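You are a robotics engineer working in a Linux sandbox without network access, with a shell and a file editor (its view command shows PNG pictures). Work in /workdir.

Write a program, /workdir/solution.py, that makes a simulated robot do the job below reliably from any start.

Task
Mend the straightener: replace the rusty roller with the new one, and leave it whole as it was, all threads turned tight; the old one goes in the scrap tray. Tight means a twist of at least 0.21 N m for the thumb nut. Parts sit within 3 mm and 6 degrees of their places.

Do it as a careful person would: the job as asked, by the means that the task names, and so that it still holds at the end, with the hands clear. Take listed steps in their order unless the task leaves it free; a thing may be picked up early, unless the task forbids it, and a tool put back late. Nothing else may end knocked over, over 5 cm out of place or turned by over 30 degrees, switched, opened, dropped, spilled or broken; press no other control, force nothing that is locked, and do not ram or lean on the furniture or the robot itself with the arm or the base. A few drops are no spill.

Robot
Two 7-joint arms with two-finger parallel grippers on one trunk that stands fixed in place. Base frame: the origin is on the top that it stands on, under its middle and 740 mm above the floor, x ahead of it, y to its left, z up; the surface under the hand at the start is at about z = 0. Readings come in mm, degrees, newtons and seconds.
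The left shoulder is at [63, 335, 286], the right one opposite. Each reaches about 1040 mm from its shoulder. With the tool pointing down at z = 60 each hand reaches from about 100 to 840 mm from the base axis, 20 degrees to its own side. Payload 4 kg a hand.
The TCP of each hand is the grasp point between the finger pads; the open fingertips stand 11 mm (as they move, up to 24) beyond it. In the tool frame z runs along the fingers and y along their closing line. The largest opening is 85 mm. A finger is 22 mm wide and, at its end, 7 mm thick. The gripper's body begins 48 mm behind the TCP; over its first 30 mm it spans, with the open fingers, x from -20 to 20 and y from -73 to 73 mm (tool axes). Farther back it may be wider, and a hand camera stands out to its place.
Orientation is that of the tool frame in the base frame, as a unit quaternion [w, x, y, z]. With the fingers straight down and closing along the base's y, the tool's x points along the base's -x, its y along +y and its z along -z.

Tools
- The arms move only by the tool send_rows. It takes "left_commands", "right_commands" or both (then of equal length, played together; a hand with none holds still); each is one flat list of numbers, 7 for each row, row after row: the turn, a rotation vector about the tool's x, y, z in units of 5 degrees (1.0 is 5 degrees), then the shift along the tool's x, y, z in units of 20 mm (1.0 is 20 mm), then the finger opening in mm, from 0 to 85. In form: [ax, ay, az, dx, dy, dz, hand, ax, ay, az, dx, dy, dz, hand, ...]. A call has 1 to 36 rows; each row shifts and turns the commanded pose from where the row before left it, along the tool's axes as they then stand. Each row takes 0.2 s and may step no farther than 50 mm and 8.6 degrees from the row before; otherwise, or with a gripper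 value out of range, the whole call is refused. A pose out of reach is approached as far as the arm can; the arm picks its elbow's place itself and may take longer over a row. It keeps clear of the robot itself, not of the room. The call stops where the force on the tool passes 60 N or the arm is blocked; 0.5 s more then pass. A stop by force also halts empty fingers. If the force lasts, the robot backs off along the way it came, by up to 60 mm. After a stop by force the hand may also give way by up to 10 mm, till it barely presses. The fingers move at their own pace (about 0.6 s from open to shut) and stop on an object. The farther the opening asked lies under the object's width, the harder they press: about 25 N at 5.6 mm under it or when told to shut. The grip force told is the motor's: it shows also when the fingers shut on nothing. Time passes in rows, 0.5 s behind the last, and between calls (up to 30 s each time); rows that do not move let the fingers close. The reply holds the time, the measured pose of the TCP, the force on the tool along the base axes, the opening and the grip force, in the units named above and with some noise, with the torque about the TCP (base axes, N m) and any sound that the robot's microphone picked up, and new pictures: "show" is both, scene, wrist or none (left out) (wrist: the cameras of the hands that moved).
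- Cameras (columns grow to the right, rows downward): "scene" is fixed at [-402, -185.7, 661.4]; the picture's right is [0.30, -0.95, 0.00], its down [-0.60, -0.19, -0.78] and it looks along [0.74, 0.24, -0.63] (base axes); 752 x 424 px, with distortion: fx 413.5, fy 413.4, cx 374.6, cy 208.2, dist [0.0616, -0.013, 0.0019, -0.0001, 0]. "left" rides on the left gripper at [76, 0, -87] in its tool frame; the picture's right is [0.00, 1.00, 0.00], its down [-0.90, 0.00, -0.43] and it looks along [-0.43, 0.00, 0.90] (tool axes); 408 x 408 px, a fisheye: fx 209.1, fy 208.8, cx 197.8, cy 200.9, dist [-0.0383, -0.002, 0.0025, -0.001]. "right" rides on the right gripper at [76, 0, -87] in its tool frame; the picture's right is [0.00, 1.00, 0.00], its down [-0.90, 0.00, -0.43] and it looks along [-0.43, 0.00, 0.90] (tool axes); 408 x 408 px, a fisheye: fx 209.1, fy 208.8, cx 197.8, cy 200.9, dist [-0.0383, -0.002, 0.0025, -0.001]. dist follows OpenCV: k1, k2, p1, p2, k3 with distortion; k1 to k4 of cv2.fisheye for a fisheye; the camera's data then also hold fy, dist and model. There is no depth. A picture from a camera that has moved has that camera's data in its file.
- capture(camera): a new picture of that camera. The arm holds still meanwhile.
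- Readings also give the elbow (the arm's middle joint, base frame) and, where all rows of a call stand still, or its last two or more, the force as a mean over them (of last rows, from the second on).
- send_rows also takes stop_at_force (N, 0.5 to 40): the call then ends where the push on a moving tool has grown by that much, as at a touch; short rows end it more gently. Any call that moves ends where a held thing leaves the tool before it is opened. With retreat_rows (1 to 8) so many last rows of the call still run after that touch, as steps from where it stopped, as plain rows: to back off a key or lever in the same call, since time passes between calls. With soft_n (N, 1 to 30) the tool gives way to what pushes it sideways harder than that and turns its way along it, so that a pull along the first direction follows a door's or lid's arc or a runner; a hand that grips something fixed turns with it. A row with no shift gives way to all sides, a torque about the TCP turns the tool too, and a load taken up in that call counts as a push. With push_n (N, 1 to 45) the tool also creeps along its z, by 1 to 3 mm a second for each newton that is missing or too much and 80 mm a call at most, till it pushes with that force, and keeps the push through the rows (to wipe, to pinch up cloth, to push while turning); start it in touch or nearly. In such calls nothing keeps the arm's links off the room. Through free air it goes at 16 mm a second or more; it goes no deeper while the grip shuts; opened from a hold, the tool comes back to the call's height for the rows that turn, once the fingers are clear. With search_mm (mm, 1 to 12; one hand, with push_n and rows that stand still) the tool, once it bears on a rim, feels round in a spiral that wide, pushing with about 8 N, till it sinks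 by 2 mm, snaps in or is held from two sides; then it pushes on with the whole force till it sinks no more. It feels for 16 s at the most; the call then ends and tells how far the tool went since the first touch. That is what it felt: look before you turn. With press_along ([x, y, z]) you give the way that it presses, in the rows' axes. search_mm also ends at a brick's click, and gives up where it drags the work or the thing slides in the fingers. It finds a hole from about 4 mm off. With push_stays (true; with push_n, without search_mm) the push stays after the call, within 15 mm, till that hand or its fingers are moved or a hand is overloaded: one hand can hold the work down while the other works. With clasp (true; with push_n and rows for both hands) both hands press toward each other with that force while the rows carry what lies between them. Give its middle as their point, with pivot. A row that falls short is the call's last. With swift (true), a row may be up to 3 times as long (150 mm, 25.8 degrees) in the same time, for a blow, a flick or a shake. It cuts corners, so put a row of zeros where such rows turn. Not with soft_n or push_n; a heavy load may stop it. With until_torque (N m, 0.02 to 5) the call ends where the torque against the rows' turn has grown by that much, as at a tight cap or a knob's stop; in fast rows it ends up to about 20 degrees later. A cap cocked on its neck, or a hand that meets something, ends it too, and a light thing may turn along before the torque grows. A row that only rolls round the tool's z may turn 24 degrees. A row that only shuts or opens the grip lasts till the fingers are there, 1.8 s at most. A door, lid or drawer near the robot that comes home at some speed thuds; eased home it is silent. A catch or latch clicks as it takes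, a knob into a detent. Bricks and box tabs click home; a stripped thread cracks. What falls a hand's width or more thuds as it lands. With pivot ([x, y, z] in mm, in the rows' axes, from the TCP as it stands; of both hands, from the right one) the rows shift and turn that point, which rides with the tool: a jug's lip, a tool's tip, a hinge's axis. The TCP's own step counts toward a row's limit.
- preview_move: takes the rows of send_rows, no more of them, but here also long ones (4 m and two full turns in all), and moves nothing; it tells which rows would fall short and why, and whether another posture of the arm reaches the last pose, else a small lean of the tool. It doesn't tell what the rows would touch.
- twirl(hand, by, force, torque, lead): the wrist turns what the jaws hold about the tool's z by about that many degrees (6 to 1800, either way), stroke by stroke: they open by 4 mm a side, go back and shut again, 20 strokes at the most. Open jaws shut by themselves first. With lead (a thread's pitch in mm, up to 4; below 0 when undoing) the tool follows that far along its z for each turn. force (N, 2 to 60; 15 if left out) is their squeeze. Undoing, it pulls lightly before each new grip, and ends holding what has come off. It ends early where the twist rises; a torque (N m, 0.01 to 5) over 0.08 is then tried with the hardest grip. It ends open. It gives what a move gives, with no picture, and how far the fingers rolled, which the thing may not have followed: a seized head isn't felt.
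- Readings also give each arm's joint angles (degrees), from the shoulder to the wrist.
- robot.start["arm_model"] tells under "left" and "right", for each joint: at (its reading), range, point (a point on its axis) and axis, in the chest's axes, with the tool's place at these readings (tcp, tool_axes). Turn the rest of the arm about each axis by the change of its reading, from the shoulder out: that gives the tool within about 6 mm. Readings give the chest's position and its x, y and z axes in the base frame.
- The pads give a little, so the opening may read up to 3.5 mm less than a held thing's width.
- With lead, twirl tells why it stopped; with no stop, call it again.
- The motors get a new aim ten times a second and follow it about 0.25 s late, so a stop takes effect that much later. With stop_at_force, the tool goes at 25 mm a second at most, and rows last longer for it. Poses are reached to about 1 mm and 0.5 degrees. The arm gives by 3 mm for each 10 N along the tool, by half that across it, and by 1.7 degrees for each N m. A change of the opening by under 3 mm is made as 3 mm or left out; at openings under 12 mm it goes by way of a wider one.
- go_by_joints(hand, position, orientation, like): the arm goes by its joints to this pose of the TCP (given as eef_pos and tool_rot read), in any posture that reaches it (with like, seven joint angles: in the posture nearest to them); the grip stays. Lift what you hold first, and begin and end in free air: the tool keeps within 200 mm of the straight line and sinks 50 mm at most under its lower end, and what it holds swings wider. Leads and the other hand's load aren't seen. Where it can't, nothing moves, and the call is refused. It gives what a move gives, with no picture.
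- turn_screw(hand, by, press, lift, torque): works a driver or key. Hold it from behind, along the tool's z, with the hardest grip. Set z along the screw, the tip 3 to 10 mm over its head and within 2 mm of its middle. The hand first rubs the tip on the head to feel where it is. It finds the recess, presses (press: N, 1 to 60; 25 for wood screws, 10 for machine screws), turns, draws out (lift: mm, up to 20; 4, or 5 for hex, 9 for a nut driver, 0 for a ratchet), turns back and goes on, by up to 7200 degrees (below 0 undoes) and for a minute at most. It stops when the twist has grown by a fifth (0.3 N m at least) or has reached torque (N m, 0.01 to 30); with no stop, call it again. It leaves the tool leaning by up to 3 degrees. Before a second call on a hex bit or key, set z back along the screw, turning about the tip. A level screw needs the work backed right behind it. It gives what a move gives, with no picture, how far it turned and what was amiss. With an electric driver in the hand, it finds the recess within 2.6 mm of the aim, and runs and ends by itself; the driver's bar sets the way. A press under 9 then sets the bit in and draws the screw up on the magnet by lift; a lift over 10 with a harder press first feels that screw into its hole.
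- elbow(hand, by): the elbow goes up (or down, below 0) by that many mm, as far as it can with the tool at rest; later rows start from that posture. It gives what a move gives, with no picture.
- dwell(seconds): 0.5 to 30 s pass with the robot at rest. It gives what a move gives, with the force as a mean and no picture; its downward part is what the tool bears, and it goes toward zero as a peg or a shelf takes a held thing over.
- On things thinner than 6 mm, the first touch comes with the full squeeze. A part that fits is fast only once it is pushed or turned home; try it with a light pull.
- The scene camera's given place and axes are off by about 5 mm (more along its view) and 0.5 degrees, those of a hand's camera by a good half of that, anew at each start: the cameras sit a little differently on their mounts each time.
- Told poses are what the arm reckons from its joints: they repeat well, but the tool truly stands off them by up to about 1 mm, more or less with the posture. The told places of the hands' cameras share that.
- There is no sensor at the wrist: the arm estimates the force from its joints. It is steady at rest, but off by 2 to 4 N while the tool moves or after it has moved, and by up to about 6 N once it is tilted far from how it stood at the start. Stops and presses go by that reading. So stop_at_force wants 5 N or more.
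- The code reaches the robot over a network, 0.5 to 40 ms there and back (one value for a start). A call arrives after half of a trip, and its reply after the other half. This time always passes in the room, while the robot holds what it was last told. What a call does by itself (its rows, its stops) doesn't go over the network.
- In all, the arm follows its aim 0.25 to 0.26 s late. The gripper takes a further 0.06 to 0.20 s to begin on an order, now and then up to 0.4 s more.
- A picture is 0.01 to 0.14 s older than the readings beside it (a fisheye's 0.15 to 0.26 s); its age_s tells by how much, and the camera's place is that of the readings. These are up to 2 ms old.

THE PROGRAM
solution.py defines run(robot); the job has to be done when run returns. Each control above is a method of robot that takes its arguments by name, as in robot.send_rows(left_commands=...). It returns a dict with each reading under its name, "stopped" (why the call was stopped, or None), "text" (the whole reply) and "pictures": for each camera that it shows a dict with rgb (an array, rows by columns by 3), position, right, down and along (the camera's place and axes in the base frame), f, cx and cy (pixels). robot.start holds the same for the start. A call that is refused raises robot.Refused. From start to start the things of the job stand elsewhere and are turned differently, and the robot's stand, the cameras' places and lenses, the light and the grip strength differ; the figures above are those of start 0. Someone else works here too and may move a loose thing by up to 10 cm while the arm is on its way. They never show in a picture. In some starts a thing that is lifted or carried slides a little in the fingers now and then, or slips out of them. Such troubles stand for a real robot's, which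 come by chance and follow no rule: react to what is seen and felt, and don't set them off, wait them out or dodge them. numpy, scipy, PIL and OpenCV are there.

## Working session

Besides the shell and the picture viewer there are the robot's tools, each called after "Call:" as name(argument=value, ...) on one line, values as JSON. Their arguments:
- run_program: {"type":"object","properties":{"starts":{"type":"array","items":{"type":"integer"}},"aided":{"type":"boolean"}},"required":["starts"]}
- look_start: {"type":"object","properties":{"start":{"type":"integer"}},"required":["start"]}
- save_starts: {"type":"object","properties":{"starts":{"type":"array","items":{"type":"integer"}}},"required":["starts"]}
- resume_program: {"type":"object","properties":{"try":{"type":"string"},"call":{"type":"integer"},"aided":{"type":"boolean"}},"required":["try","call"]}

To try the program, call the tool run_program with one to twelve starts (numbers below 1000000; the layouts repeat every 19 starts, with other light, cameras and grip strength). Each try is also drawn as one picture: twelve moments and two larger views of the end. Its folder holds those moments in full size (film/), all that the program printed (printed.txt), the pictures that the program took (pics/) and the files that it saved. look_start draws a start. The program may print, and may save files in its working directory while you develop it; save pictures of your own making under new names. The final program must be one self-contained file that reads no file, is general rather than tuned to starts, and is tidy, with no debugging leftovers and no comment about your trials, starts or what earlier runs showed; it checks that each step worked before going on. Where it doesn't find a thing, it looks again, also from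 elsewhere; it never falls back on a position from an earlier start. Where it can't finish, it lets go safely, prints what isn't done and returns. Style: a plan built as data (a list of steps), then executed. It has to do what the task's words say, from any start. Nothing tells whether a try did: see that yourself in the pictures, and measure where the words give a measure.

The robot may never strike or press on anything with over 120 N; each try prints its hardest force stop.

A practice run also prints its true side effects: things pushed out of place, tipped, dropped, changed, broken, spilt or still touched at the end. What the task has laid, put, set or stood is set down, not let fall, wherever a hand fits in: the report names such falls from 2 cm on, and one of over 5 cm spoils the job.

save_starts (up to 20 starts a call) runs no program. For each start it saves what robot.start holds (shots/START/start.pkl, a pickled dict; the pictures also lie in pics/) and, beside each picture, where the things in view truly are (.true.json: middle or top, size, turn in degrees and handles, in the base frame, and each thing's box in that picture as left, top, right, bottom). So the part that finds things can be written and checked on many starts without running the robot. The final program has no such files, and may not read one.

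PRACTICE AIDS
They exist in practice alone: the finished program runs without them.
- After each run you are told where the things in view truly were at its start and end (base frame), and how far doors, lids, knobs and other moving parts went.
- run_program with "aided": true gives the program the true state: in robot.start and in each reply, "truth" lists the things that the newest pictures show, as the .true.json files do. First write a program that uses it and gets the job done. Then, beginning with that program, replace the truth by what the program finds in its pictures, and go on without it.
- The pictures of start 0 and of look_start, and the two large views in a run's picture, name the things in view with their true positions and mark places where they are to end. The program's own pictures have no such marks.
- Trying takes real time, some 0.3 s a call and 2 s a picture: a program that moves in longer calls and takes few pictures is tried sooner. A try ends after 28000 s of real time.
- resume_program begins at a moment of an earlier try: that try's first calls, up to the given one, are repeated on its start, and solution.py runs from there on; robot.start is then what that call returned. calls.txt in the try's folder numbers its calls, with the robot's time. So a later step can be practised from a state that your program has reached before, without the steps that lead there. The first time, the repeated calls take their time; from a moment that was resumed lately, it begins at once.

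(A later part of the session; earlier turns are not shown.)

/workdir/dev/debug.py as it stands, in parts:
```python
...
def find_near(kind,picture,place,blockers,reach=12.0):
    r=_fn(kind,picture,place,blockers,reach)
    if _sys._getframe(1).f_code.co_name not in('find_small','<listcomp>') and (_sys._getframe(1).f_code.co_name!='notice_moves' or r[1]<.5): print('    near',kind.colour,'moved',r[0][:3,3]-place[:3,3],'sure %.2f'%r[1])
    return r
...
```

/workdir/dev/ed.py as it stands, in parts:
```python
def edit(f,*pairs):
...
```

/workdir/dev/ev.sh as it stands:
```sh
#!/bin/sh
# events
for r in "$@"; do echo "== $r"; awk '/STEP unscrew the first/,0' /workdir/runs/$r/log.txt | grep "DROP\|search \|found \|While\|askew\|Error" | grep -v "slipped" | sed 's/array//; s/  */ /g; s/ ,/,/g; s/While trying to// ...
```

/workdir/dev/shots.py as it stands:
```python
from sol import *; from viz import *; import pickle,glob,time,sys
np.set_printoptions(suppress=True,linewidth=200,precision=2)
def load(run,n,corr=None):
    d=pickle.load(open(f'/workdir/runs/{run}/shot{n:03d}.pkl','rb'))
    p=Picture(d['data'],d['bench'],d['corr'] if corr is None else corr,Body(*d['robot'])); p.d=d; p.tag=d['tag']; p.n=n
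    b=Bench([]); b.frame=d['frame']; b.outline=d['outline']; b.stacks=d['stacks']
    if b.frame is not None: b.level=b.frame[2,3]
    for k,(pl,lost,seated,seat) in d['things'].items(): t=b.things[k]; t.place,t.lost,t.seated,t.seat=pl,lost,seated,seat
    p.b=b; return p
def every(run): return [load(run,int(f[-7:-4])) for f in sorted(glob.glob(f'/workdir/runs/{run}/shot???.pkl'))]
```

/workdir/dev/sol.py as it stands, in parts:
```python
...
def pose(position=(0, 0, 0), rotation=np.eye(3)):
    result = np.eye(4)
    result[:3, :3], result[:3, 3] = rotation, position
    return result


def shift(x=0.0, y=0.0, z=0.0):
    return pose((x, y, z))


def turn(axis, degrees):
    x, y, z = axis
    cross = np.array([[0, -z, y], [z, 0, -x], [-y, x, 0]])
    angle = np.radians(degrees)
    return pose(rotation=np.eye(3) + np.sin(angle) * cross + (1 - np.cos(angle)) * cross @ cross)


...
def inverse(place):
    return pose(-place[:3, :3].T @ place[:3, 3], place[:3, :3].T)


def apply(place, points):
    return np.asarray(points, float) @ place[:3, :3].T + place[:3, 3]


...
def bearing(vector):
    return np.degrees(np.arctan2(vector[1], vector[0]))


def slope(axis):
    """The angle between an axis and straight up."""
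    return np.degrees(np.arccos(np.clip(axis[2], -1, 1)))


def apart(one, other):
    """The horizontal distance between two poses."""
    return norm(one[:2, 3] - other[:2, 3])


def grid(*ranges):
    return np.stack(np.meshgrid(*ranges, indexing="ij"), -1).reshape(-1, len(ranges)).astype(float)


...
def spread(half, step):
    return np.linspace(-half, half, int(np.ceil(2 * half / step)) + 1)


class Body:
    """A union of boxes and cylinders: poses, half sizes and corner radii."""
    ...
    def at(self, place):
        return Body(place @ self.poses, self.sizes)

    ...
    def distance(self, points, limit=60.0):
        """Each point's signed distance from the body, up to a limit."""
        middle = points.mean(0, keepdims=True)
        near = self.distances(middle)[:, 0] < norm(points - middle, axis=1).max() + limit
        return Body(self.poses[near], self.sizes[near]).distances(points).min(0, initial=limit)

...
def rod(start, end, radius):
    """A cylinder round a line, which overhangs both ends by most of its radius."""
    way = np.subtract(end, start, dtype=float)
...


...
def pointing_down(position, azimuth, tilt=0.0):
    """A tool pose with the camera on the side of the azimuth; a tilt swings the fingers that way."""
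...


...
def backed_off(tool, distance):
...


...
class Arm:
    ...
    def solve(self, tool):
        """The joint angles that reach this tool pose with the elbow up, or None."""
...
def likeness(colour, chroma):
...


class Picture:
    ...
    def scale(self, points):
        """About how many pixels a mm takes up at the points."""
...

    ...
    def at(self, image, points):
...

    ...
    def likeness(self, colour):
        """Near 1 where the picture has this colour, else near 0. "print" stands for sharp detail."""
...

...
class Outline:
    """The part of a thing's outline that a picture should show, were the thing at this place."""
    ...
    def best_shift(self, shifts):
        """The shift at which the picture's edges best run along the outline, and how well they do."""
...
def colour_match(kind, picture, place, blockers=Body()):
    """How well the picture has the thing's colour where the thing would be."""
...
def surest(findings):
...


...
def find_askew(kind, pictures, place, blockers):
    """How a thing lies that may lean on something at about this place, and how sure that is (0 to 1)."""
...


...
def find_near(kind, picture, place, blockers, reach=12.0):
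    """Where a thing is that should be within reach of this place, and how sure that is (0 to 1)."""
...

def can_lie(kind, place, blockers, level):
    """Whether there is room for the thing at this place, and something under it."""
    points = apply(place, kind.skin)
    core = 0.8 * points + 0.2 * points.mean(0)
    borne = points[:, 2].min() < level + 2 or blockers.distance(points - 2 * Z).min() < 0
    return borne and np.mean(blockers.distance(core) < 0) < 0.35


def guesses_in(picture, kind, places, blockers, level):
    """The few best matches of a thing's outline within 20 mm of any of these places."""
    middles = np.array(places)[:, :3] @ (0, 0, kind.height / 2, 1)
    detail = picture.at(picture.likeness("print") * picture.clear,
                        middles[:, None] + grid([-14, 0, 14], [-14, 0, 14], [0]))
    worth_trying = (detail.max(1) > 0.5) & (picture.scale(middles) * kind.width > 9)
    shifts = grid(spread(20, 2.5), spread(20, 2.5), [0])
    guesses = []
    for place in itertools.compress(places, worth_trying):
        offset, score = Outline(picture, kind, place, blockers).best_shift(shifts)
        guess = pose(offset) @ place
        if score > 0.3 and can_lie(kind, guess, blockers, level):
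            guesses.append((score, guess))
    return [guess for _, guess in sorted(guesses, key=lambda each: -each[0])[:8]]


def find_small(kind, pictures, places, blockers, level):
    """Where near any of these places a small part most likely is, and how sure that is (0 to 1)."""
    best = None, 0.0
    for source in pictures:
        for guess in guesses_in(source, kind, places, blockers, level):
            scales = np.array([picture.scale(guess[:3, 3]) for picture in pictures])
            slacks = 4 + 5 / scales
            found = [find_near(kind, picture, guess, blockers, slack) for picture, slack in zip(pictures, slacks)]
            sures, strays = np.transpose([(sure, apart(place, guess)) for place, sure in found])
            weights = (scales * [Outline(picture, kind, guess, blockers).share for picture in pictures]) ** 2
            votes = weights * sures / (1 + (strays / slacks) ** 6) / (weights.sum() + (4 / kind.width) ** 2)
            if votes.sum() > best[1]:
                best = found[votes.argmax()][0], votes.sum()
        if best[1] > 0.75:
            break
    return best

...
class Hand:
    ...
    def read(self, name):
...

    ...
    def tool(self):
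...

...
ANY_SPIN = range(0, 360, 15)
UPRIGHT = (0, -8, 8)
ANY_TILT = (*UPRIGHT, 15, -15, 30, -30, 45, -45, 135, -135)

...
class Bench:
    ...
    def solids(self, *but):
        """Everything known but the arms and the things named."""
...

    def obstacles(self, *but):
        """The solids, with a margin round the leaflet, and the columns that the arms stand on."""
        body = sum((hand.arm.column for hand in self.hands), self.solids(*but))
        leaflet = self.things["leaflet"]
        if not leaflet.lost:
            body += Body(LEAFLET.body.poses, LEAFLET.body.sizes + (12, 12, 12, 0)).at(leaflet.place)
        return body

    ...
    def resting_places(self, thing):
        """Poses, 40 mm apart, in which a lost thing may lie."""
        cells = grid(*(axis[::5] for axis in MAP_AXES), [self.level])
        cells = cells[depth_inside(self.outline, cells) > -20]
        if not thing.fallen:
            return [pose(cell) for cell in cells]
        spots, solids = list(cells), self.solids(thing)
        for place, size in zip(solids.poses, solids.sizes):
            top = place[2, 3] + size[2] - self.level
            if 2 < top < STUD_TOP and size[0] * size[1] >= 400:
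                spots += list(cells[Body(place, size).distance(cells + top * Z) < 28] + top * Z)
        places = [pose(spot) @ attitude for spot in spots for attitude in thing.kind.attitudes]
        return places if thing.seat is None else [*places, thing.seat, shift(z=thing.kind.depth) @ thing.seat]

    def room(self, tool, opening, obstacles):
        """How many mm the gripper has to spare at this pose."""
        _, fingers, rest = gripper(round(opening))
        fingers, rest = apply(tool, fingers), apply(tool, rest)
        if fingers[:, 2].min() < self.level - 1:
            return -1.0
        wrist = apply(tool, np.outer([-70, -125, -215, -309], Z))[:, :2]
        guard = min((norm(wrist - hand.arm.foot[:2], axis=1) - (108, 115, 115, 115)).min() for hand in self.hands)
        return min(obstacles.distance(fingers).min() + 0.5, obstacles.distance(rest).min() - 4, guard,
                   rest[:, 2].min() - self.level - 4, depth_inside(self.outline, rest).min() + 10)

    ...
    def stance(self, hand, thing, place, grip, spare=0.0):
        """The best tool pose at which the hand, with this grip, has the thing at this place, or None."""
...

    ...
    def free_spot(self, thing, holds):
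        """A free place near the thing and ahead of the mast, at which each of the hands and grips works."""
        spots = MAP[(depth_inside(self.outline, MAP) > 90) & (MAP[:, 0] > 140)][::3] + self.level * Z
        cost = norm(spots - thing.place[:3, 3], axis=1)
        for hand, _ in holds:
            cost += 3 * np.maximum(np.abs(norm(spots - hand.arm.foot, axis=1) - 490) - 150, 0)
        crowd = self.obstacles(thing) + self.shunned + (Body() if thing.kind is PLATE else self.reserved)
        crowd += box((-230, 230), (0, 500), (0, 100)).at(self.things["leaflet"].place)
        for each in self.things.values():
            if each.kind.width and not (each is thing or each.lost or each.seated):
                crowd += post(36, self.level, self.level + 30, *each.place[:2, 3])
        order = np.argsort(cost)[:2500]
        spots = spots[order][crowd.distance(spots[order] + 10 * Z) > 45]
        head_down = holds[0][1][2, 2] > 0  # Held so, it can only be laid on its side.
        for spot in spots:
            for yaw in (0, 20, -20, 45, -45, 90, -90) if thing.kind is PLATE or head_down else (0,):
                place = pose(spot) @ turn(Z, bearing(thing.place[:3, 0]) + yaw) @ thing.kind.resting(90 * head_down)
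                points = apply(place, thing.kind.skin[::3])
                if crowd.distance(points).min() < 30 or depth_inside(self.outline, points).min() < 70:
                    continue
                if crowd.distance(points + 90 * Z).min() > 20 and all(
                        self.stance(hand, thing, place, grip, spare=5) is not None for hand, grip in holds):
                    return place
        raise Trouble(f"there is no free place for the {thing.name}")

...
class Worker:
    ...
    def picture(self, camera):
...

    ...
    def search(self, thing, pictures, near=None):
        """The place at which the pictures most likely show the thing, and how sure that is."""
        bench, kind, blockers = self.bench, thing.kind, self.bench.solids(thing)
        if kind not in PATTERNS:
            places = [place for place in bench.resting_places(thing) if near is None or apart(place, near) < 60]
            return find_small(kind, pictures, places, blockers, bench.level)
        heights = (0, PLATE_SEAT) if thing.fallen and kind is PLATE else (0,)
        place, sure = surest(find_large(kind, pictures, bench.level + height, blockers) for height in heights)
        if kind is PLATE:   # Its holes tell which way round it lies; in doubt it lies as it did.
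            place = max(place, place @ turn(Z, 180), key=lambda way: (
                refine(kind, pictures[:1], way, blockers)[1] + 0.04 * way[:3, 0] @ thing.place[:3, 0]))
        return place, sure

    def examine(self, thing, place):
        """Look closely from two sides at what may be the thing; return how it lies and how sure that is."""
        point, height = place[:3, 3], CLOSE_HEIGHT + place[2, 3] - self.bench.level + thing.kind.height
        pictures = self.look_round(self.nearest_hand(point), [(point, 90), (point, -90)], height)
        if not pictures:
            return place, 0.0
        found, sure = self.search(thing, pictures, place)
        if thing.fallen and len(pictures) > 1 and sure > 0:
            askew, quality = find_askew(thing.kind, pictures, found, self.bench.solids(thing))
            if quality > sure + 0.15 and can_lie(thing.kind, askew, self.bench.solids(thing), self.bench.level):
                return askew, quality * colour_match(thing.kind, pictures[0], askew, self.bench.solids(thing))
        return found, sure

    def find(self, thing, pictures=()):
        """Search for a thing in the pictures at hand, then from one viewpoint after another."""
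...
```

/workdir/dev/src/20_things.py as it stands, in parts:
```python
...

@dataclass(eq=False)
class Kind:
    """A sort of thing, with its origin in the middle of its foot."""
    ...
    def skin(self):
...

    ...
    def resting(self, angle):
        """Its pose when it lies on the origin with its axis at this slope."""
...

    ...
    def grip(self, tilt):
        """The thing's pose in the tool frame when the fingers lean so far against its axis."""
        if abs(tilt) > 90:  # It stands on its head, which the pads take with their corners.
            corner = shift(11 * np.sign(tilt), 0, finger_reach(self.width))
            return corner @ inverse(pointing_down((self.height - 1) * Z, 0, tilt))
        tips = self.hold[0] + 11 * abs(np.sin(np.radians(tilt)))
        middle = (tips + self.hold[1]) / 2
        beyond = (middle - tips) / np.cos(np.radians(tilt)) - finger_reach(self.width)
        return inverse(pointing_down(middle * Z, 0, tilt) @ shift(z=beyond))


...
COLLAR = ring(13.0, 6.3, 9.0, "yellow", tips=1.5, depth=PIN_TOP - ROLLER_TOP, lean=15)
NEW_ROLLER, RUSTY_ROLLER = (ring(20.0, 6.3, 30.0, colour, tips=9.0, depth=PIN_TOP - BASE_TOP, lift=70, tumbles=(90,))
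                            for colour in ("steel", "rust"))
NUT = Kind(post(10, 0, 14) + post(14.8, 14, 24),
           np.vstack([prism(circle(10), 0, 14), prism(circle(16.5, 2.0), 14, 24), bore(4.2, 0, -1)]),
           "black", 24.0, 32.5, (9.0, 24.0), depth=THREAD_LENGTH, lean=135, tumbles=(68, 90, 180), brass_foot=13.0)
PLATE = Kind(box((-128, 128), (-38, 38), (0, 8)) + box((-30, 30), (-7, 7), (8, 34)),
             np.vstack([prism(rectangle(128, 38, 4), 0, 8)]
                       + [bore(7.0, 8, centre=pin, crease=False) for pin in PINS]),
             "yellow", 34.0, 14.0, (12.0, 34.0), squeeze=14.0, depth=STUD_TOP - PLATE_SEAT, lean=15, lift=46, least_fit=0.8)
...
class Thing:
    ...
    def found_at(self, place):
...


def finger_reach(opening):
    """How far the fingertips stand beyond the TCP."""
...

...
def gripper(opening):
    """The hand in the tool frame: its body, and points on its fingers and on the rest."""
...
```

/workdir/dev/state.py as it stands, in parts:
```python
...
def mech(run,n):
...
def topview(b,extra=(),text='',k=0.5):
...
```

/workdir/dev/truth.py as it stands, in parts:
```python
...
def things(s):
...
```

```bash
cd /workdir/dev && N=34 ./ev.sh 024_start12 024_start14 024_start15; echo ...; N=500 ./ev.sh 024_start12 | tail -14
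```

```text
== 024_start12
DROP first nut [174.68 97.31 120.16]
 search first nut True [12] (([172.73, 187.98, 16.5 ]), 90) sure 0.69 cpu 40.9
 search first nut True [13, 14] (([175.61, 119.2, 84. ]), 90) sure 0.27 cpu 2.9
 askew [171.86 113.21 70.54] 72 0.55
 search first nut True [15, 16] (([270.86, -56.77, 36.5 ]), 90) sure 0.56 cpu 95.7
 search first nut True [17, 18] (([258.52, -33.7, 36.5 ]), 90) sure 0.32 cpu 10.1
 askew [257.36 -32.2 28.77] 89 0.57
 search first nut True [19, 20] (([186.69, 65.69, 77.38]), 68) sure 0.49 cpu 107.6
 search first nut True [21, 22] (([178.95, 100.67, 81. ]), 0) sure 0.66 cpu 9.4
 askew [173.15 101.34 79.83] 16 0.54
 found first nut [174.82 97.16 67.3 ] err [-0.18 0.16 -9.7 ] tilt 0/0
DROP first washer [174.76 44.95 99.6 ]
 search first washer True [28] (([96.51, 23.57, 0. ]), 0) sure 0.77 cpu 0.6
 search first washer True [29, 30] (([96.47, 24.1, 0. ]), 0) sure 0.92 cpu 0.1
 askew [95.98 24.07 -6.66] 2 0.96
 found first washer [96.47 24.1 -5.2 ] err [0.47 0.1 0.3 ] tilt 0/180
DROP second nut [ 165.36 -105.18 68.76]
 search second nut True [33] (([294.32, 54., 20. ]), 0) sure 0.68 cpu 38.2
 search second nut True [34, 35] (([302.66, 69.88, 44. ]), 180) sure 0.44 cpu 9.1
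 askew [302.75 71.68 32.27] 175 0.62
 search second nut True [36, 37] (([294.43, 53.98, 20. ]), 0) sure 0.65 cpu 122.8
 search second nut True [38, 39] (([302.52, 69.73, 44. ]), 180) sure 0.44 cpu 9.3
 askew [302.72 71.66 31.42] 175 0.66
 search second nut True [40, 41] (([293.76, 68.82, 29.88]), 68) sure 0.67 cpu 122.3
 search second nut True [42, 43] (([299.13, 82.63, 29.88]), 68) sure 0.31 cpu 7.9
 askew [302.99 84.64 2.49] 47 0.72
 search second nut True [44, 45] (([298.47, 80.16, 20. ]), 0) sure 0.73 cpu 116.7
 search second nut True [46, 47] (([290.42, 66.44, 29.88]), 68) sure 0.30 cpu 5.0
 askew [290.77 64.97 12.08] 50 0.48
 search second nut True [48, 49] (([ 253.08, -120.38, 36.5 ]), 90) sure 0.43 cpu 97.7
 search second nut True [50, 51] (([ 262.46, -115.03, 36.5 ]), 90) sure 0.35 cpu 9.1
 askew [ 262.23 -114.68 27.98] 90 0.52
 search second nut True [52, 53] (([288.92, 74.99, 20. ]), 0) sure 0.67 cpu 73.8
 search second nut True [54, 55] (([284.41, 29.31, 9.88]), 68) sure 0.28 cpu 6.3
== 024_start14
DROP first nut [451.24 137.84 94.06]
 search first nut True [12] (([431.46, -14.7, 16.5 ]), 90) sure 0.41 cpu 30.2
 search first nut True [13, 14] (([414.69, -49.84, 9.88]), 68) sure 0.36 cpu 1.7
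 askew [415.87 -57.02 24.34] 70 0.42
 search first nut True [15, 16] (([510.12, 60.45, 9.88]), 68) sure 0.44 cpu 100.5
 search first nut True [17, 18] (([507.78, 65.74, 0. ]), 0) sure 0.79 cpu 2.0
 askew [508.31 64.58 -9.89] 4 0.83
 found first nut [507.78 65.74 -9.3 ] err [-0.22 0.74 -1.3 ] tilt 0/0
DROP second nut [234.94 65. 99.74]
 search second nut True [24] (([307.36, 123.56, 36.5 ]), 90) sure 0.78 cpu 41.5
 search second nut True [25, 26] (([361.9, 104.28, 66.5 ]), 90) sure 0.52 cpu 10.5
 askew [363.4 107.25 42.58] 88 0.62
 found second nut [361.9 104.28 57.2 ] err [134.55 30.97 -27.8 ] tilt 90/0
 unscrew the second nut: no hand can take the second nut
== 024_start15
DROP first nut [345.62 217.66 115.91]
 search first nut True [12] (([300.11, 383.47, 16.5 ]), 90) sure 0.72 cpu 36.0
 search first nut True [13, 14] (([299.23, 383.39, 16.5 ]), 90) sure 0.67 cpu 3.1
 askew [300.35 384.38 8.2 ] 82 0.88
 found first nut [300.35 384.38 8.2 ] err [ 0.87 0.59 -0.09] tilt 82/90
 REFUSED go_by_joints it found no way there; nothing moved [200. 340. 95.] [ 60. 72. 0. 38. -44. 84. -73.]
DROP first washer [368.86 217.05 111.2 ]
 search first washer True [19] (([429.77, 166.01, 0. ]), 0) sure 0.80 cpu 0.6
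 search first washer True [20, 21] (([429.13, 165.28, 0. ]), 0) sure 0.70 cpu 0.3
 askew [430.03 165.19 -6.47] 6 0.74
 found first washer [429.13 165.28 -5.4 ] err [ 0.13 -0.72 1.1 ] tilt 0/0
DROP second nut [232.48 151.73 121.15]
 search second nut True [24] (([232.96, 152.83, 81. ]), 0) sure 0.83 cpu 36.4
 search second nut True [25, 26] (([233.91, 151.95, 81. ]), 0) sure 0.85 cpu 5.1
 askew [233.58 152.33 73.68] 2 0.87
 found second nut [233.02 151.9 67.1 ] err [ 1.02 -0.1 -8.9 ] tilt 0/0
DROP second nut [233.03 151.47 116.08]
 search second nut True [29] (([320.2, 275.1, 24. ]), 180) sure 0.68 cpu 39.5
 search second nut True [30, 31] (([320.26, 273.96, 24. ]), 180) sure 0.73 cpu 7.8
 askew [319.88 274.59 20.27] 180 0.83
 found second nut [320.26 273.96 18.6 ] err [ 1.26 -1.04 -1.4 ] tilt 180/180
 unscrew the second nut: no hand can take the second nut
...
 askew [302.2 73.56 31.37] 174 0.65
 search second nut True [181, 182] (([292.05, 74.73, 16.5 ]), 90) sure 0.57 cpu 103.1
 search second nut True [183, 184] (([302.21, 80.48, 20. ]), 0) sure 0.26 cpu 7.7
 askew [306.67 78.07 1.75] 4 0.59
 search second nut True [185, 186] (([288.94, 74.97, 20. ]), 0) sure 0.67 cpu 88.1
 search second nut True [187, 188] (([302.13, 80.8, 20. ]), 0) sure 0.29 cpu 8.1
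 askew [307.49 75.94 8.66] 13 0.50
 found second nut [307.49 75.94 8.66] err [ 1.52 4.76 12.36] tilt 13/0
DROP second nut [313.72 68.01 46.43]
 search second nut True [191] (([290.54, 26.93, 24. ]), 180) sure 0.64 cpu 49.6
 search second nut True [192, 193] (([291.18, 26.93, 24. ]), 180) sure 0.80 cpu 5.1
 askew [290.97 26.83 21.12] 178 0.81
 found second nut [291.18 26.93 18.8 ] 
 unscrew the second nut: no hand can take the second nut
```

```bash
cd /workdir/dev && python3 show.py size=470 024_start12 12 33 34 192 024_start14 12 24 25 024_start15 30; grep -n "DROP\|While\|found " ../runs/024_start12/log.txt | cut -c1-150 | tail -9; python3 - <<'E'
import pickle
for n in (33,34,190,191,192):
    d=pickle.load(open(f'/workdir/runs/024_start12/shot{n:03d}.pkl','rb')); print(n,[(t['centre'],t['tilt']) for t in d['truth'] if t['name']=='thumb nut'],d['things']['first nut'][0][:3,3].round())
E
```

```text
292:    found new roller [  42.6  -252.62   -5.2 ] err [ 0.6   0.38 -0.2 ] tilt 0/0
363:    found second nut [301.01  75.74  14.8 ] err [-2.99  2.74 18.8 ] tilt 0/0
474:While trying to unscrew the second nut: the second nut is nowhere to be seen
589:While trying to unscrew the second nut: the second nut is nowhere to be seen
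686:    found second nut [307.49  75.94   8.66] err [ 1.52  4.76 12.36] tilt 13/0
702:DROP second nut [313.72  68.01  46.43]
703:While trying to unscrew the second nut: the second nut slipped out of the fingers
714:    found second nut [291.18  26.93  18.8 ] 
715:While trying to unscrew the second nut: no hand can take the second nut
33 [([304.0, 73.0, 8.0], 0), ([329.0, -1105.0, -732.0], 180)] [305.  73.  -5.]
34 [([304.0, 73.0, 8.0], 0), ([329.0, -1105.0, -732.0], 180)] [305.  73.  -5.]
190 [([304.0, 73.0, 8.0], 0)] [305.  73.  -5.]
191 [] [305.  73.  -5.]
192 [] [305.  73.  -5.]
```

View /workdir/dev/v.png

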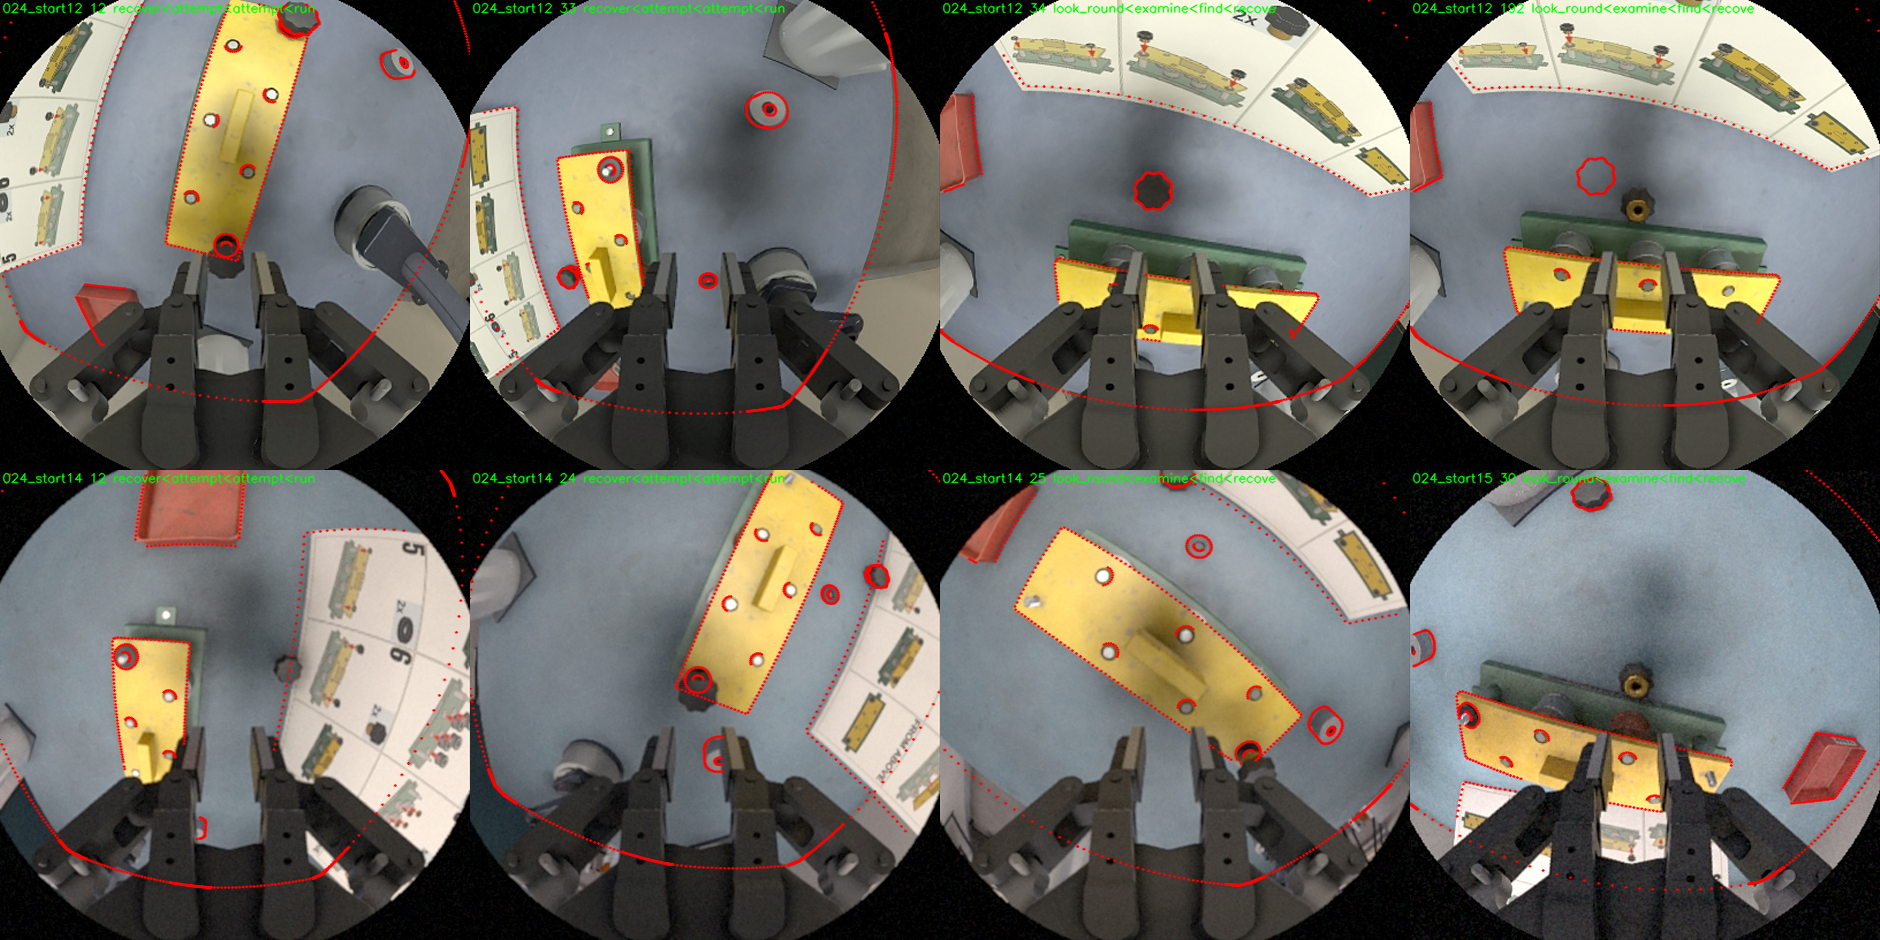

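```bash
cd /workdir/dev && cat > e.py <<'E'
from ed import edit
edit('20_things.py',
('''        if abs(tilt) > 90:''','''        tips = self.hold[0]''','''        if abs(tilt) in STEEP_GRIPS:
            across, back, share = STEEP_GRIPS[abs(tilt)]
            on_pad = shift(across * np.sign(tilt), 0, finger_reach(self.width) - back)
            return on_pad @ inverse(pointing_down(share * self.height * Z, 0, tilt))
'''),
('''@dataclass(eq=False)
class Kind:''','''# Grips for a thing on its side or head, by their tilt: a point of the pads
# (across, and back from the tips) meets its axis at a share of its height.
STEEP_GRIPS = {90: (0, 8, 0.7), 135: (11, 0, 0.96), 180: (0, 0, 0.96)}


@dataclass(eq=False)
class Kind:'''))
edit('40_finding.py',
('def can_lie',None,'''def can_lie(kind, place, blockers, level):
    """Whether there is room for the thing at this place, and something under its middle."""
    points = apply(place, kind.skin)
    under = np.array([[*points.mean(0)[:2], points[:, 2].min() - 2.5]])
    borne = under[0, 2] < level or blockers.distance(under)[0] < 0
    return borne and blockers.distance(0.7 * points + 0.3 * points.mean(0)).min() > 0


def guesses_in(picture, kind, places, blockers, level):
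    """The few best matches of a thing's outline, for each way up, within 20 mm of any of these places."""
    places = np.reshape(places, (-1, 4, 4))
    middles = places[:, :3] @ (0, 0, kind.height / 2, 1)
    detail = picture.at(picture.likeness("print") * picture.clear,
                        middles[:, None] + grid([-14, 0, 14], [-14, 0, 14], [0]))
    large_enough = picture.scale(middles) * kind.width > np.where(places[:, 2, 2] > 0.99, 9, 17)
    shifts = grid(spread(20, 2.5), spread(20, 2.5), [0])
    matches = {}
    for place in places[large_enough & (detail.max(1) > 0.5)]:
        offset, score = Outline(picture, kind, place, blockers).best_shift(shifts)
        guess = pose(offset) @ place
        if score > 0.3 and can_lie(kind, guess, blockers, level):
            score *= Outline(picture, kind, guess, blockers).share
            matches.setdefault(round(slope(place[:3, 2])), []).append((guess, score))
    for group in matches.values():
        yield from (guess for guess, _ in sorted(group, key=lambda match: -match[1])[:4])


def judge(kind, pictures, guess, blockers):
    """Where near the guess the pictures show a small part, and how sure they are together (0 to 1)."""
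    scales = np.array([picture.scale(guess[:3, 3]) for picture in pictures])
    slacks = 4 + 5 / scales
    found = [find_near(kind, picture, guess, blockers, slack) for picture, slack in zip(pictures, slacks)]
    sures, strays = np.transpose([(sure, apart(place, guess)) for place, sure in found])
    shares = np.array([Outline(picture, kind, guess, blockers).share for picture in pictures])
    weights = (scales * shares) ** 2
    votes = weights * sures / (1 + (strays / slacks) ** 6) / (weights.sum() + (4 / kind.width) ** 2)
    return found[votes.argmax()][0], votes.sum() * min(1.0, shares.max() + 0.2)


def find_small(kind, pictures, guesses, blockers):
    """The best of these guesses at a small part's place, and how sure it is (0 to 1)."""
    best = None, 0.0
    for guess in guesses:
        best = surest([best, judge(kind, pictures, guess, blockers)])
        if best[1] > 0.8:
            break
    return best
'''))
edit('60_bench.py',
('45, -45, 135, -135)','45, -45, 90, -90, 135, -135, 180)'),
('''        places = [pose(spot) @ attitude''','    def room','''        return [pose(spot) @ attitude for spot in spots for attitude in thing.kind.attitudes]

'''),
('''        head_down = holds''','                points = apply(place, thing.kind.skin[::3])','''        hand, grip = holds[0]
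        lying = 90 * int((slope(-grip[:3, 2]) + 30) // 90)
        if lying:   # This grip can't stand it up, but the next one is to turn it by a quarter.
            holds = [(hand, grip), (hand, thing.kind.grip(45 - lying))]
        for spot in spots:
            for yaw in range(0, 360, 45) if lying else (0, 20, -20, 45, -45, 90, -90) if thing.kind is PLATE else [0]:
                place = pose(spot) @ turn(Z, bearing(thing.place[:3, 0]) + yaw) @ thing.kind.resting(lying)
'''))
edit('70_job.py',
('''            return find_small(kind, pictures, places, blockers, bench.level)
''','''            guesses = [guesses_in(picture, kind, places, blockers, bench.level) for picture in pictures]
            if thing.fallen and thing.seat is not None:
                guesses.insert(0, [thing.seat, shift(z=kind.depth) @ thing.seat])
            return find_small(kind, pictures, itertools.chain(*guesses), blockers)
'''),
('''        if thing.fallen and len(pictures) > 1''','''        return found, sure''','''        if thing.fallen and len(pictures) > 1 and sure > 0:
            blockers = self.bench.solids(thing)
            askew, quality = find_askew(thing.kind, pictures, found, blockers)
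            sunk = np.mean(blockers.distance(apply(askew, thing.kind.skin)) < -0.5) > 0.15
            if quality > max(sure + 0.2, 0.7) and not sunk:
                return askew, quality * colour_match(thing.kind, pictures[0], askew, blockers)
'''))
edit('/workdir/dev/debug.py',("('find_small','<listcomp>')","('judge','<listcomp>')"))
E
python3 e.py; ./build.sh sol.py; cat > t.py <<'E'
from state import *
def test(run,name,ns,near=None):
    m=mech(run,ns[0]); t=m.things[name]; t.fallen=True; t0=time.time()
    x,q=m.search(t,[load(run,n) for n in ns],None if near is None else shift(*near))
    print(run,name,ns,x is not None and ((x[:3,3]-m.bench.level*Z).round().tolist(),round(slope(x[:3,2]))),'%.2f'%q,'%.0fs'%(time.time()-t0),flush=True); return m,t,x
test('024_start12','first nut',[12]); test('024_start12','second nut',[33]); test('024_start12','second nut',[36,37]);test('024_start12','second nut',[44,45])
test('024_start14','first nut',[12]); test('024_start14','second nut',[24]); test('024_start15','first nut',[12]); test('024_start15','first nut',[13,14],(300,383))
test('023_start11','first nut',[17]); test('023_start11','rusty roller',[48]); test('023_start11','rusty roller',[59,60])
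test('024_start15','second nut',[29]); m,t,x=test('024_start15','second nut',[30,31],(320,275))
t.found_at(x); H=m.bench.holds(t,x,ANY_TILT); print(list(H)); t0=time.time(); p=m.bench.free_spot(t,[H[min(H)]]); print(p[:3],time.time()-t0)
t.place=p; H=m.bench.holds(t,p,ANY_TILT); print(list(H)); p=m.bench.free_spot(t,[H[min(H)]]); print(p[:3],time.time()-t0)
t.place=p; H=m.bench.holds(t,p,ANY_TILT); print(list(H)); p=m.bench.free_spot(t,[H[min(H)]]); print(p[:3],time.time()-t0)
E
python3 t.py
```

```text
024_start12 first nut [12] ([175.0, 96.0, 81.0], 0) 0.69 38s
024_start12 second nut [33] ([294.0, 54.0, 20.0], 0) 0.58 31s
024_start12 second nut [36, 37] ([294.0, 54.0, 20.0], 0) 0.60 35s
024_start12 second nut [44, 45] ([308.0, 65.0, 30.0], 68) 0.65 36s
024_start14 first nut [12] ([508.0, 66.0, 0.0], 0) 0.70 31s
024_start14 second nut [24] ([236.0, 66.0, 81.0], 0) 0.69 35s
024_start15 first nut [12] ([300.0, 383.0, 16.0], 90) 0.66 33s
024_start15 first nut [13, 14] ([299.0, 383.0, 16.0], 90) 0.61 5s
023_start11 first nut [17] ([159.0, 281.0, 24.0], 180) 0.68 32s
023_start11 rusty roller [48] ([232.0, 146.0, 20.0], 0) 0.77 20s
023_start11 rusty roller [59, 60] ([357.0, 704.0, 0.0], 0) 0.66 46s
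024_start15 second nut [29] ([320.0, 275.0, 24.0], 180) 0.68 34s
024_start15 second nut [30, 31] ([320.0, 274.0, 24.0], 180) 0.74 12s
[]Traceback (most recent call last):
  File "/workdir/dev/t.py", line 10, in <module>
    t.found_at(x); H=m.bench.holds(t,x,ANY_TILT); print(list(H)); t0=time.time(); p=m.bench.free_spot(t,[H[min(H)]]); print(p[:3],time.time()-t0)
                                                                                                           ~~~^^^
ValueError: min() iterable argument is empty
```

```bash
cd /workdir/dev && cat > e.py <<'E'
from ed import edit
edit('20_things.py',('lean=135','lean=180'),('lift=70, ','lean=90, lift=70, '))
edit('60_bench.py',
('''    def obstacles(self''','''    def twin_lines(self, thing, eye):
        """The lines of sight from an eye to the thing's like, which must not be taken for it."""
        middles = [apply(each.place, each.kind.height / 2 * Z) for each in self.things.values()
                   if each.kind is thing.kind and each is not thing and not each.lost]
        return sum((rod(middle, (middle + eye) / 2, 6) for middle in middles), Body())

    def obstacles(self'''))
edit('70_job.py',
('''            guesses = [guesses_in(picture, kind, places, blockers, bench.level) for picture in pictures]
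''','''            guesses = [guesses_in(picture, kind, places, blockers + bench.twin_lines(thing, picture.eye), bench.level)
                       for picture in pictures]
'''))
E
python3 e.py; ./build.sh sol.py; python3 - <<'E'
s=open('t.py').read()
a=s.index("test('024_start12','first"); b=s.index("m,t,x=test(")
open('t.py','w').write(s[:a]+"test('024_start12','second nut',[33]);test('024_start12','second nut',[44,45])\n"+s[b:])
E
python3 t.py
```

```text
024_start12 second nut [33] ([255.0, -150.0, 31.0], 180) 0.42 34s
024_start12 second nut [44, 45] ([90.0, -5.0, 16.0], 90) 0.43 37s
024_start15 second nut [30, 31] ([320.0, 274.0, 24.0], 180) 0.74 11s
[(180, 180, 0)]
[[  0.98  -0.2   -0.   216.  ]
 [ -0.2   -0.98   0.    48.  ]
 [ -0.     0.    -1.    18.6 ]] 0.1799483299255371
[(135, -135, 0), (180, 180, 0), (170, 135, 0), (170, -135, 0), (215, 180, 0)]Traceback (most recent call last):
  File "/workdir/dev/t.py", line 9, in <module>
    t.place=p; H=m.bench.holds(t,p,ANY_TILT); print(list(H)); p=m.bench.free_spot(t,[H[min(H)]]); print(p[:3],time.time()-t0)
                                                                ~~~~~~~~~~~~~~~~~^^^^^^^^^^^^^^^
  File "/workdir/dev/sol.py", line 1084, in free_spot
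    raise Trouble(f"there is no free place for the {thing.name}")
sol.Trouble: there is no free place for the second nut
```

```bash
cd /workdir/dev && cat > t2.py <<'E'
from state import *
for kind,cases in((NUT,[(180,135),(180,-135),(90,135),(90,-135),(90,45),(90,-45),(68,45),(68,-45),(0,45),(0,-45)]),(NEW_ROLLER,[(90,45),(90,-45),(0,45),(0,-45),(90,90)])):
  for lying,tilt in cases:
    T=[kind.resting(lying)@turn(Z,s)@inverse(kind.grip(tilt)) for s in ANY_SPIN]; tool=min(T,key=lambda t:round(slope(-t[:3,2])))
    _,f,r=gripper(kind.opening); r=apply(tool,r); print(lying,tilt,round(slope(-tool[:3,2])),'cam up' if tool[2,0]>0 else 'cam down',apply(tool,f)[:,2].min().round(1),r[:,2].min().round(1))
E
python3 t2.py
```

```text
180 135 45 cam down 2.2 19.6
180 -135 45 cam up 2.2 23.4
90 135 45 cam up 2.2 23.4
90 -135 45 cam down 2.2 19.6
90 45 45 cam down 6.3 23.8
90 -45 45 cam up 6.3 27.6
68 45 23 cam down 10.1 40.9
68 -45 23 cam up 10.1 40.9
0 45 45 cam up 10.2 31.5
0 -45 45 cam down 10.2 27.7
90 45 45 cam down 7.1 23.5
90 -45 45 cam up 7.1 28.3
0 45 45 cam up 10.7 31.9
0 -45 45 cam down 10.7 27.1
90 90 0 cam down 14.2 50.2
```

```bash
cd /workdir/dev && cat > t2.py <<'E'
from state import *
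m=mech('024_start15',30); b=m.bench; h=m.hands[0]; t=m.things['second nut']; print(h.arm.limits.T)
for r in (330,400,480,560):
  spot=h.arm.foot+apply(turn(Z,-72),(r,0,b.level)); print(r,spot)
  for tilt in(-135,-45,45):
    out=[]
    for yaw in range(0,360,30):
        place=pose(spot)@turn(Z,yaw-72)@NUT.resting(90)
        T=[place@turn(Z,s)@inverse(NUT.grip(tilt)) for s in ANY_SPIN]; tool=min(T,key=lambda t:round(slope(-t[:3,2])))
        out.append(('J' if h.arm.solve(tool) is not None and h.arm.solve(backed_off(tool,42)) is not None else '-')+('R' if b.room(tool,46,b.obstacles(t))>5 else '-'))
    print('  %4d'%tilt,*out)
E
python3 t2.py
```

```text
[[-175. -126. -175.    2. -175. -117. -175.]
 [ 175.  126.  175.  145.  175.  117.  175.]]
330 [ 162.01 -643.92   -5.4 ]
  -135 -- -- J- J- J- J- J- J- J- J- J- --
   -45 -- J- J- J- -- -- -- -- -- J- J- J-
    45 J- J- J- J- J- -- -- -- J- J- J- J-
400 [ 183.64 -710.5    -5.4 ]
  -135 -- -- J- J- J- J- J- J- J- J- J- --
   -45 -- J- J- J- -- -- -- -- -- J- J- J-
    45 J- J- J- J- J- -- -- -- J- J- J- J-
480 [ 208.36 -786.58   -5.4 ]
  -135 -- J- J- J- J- -- -- -- J- J- J- J-
   -45 -- -- J- J- J- -- -- -- J- J- J- --
    45 -- -- J- J- J- J- -- J- J- J- J- --
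560 [ 233.08 -862.67   -5.4 ]
  -135 -- J- J- J- -- -- -- -- -- J- J- J-
   -45 -- -- -- J- J- J- J- J- J- J- -- --
    45 -- -- -- J- J- J- -- J- J- J- -- --
```

```bash
cd /workdir/dev && cat > t2.py <<'E'
from state import *
m=mech('024_start15',30); b=m.bench; h=m.hands[0]; t=m.things['second nut']
spot=np.array([300,-100,b.level])
for tilt in(-135,-45,45):
    out=[]
    for yaw in range(0,360,30):
        place=pose(spot)@turn(Z,yaw)@NUT.resting(90)
        T=[place@turn(Z,s)@inverse(NUT.grip(tilt)) for s in ANY_SPIN]; tool=min(T,key=lambda t:round(slope(-t[:3,2])))
        out.append(('J' if h.arm.solve(tool) is not None and h.arm.solve(backed_off(tool,42)) is not None else '-')+'%4d'%b.room(tool,46,b.obstacles(t))+'SN'[b.stance(h,t,place,NUT.grip(tilt),5) is None])
    print('  %4d'%tilt,*out)
cv2.imwrite('v.png',topview(b)[...,::-1])
E
python3 t2.py
```

```text
  -135 - -17N - -16N - -12N - -33N J -53N J -58N J -66N J -59N J -48N J -21N J -21N J -17N
   -45 J -65N - -60N - -47N J -20N J -21N - -17N - -17N - -13N -  -9N - -27N - -53N J -56N
    45 J -67N J -60N J -47N J -20N J -21N J -17N - -17N - -13N -  -9N - -27N J -53N J -56N
```

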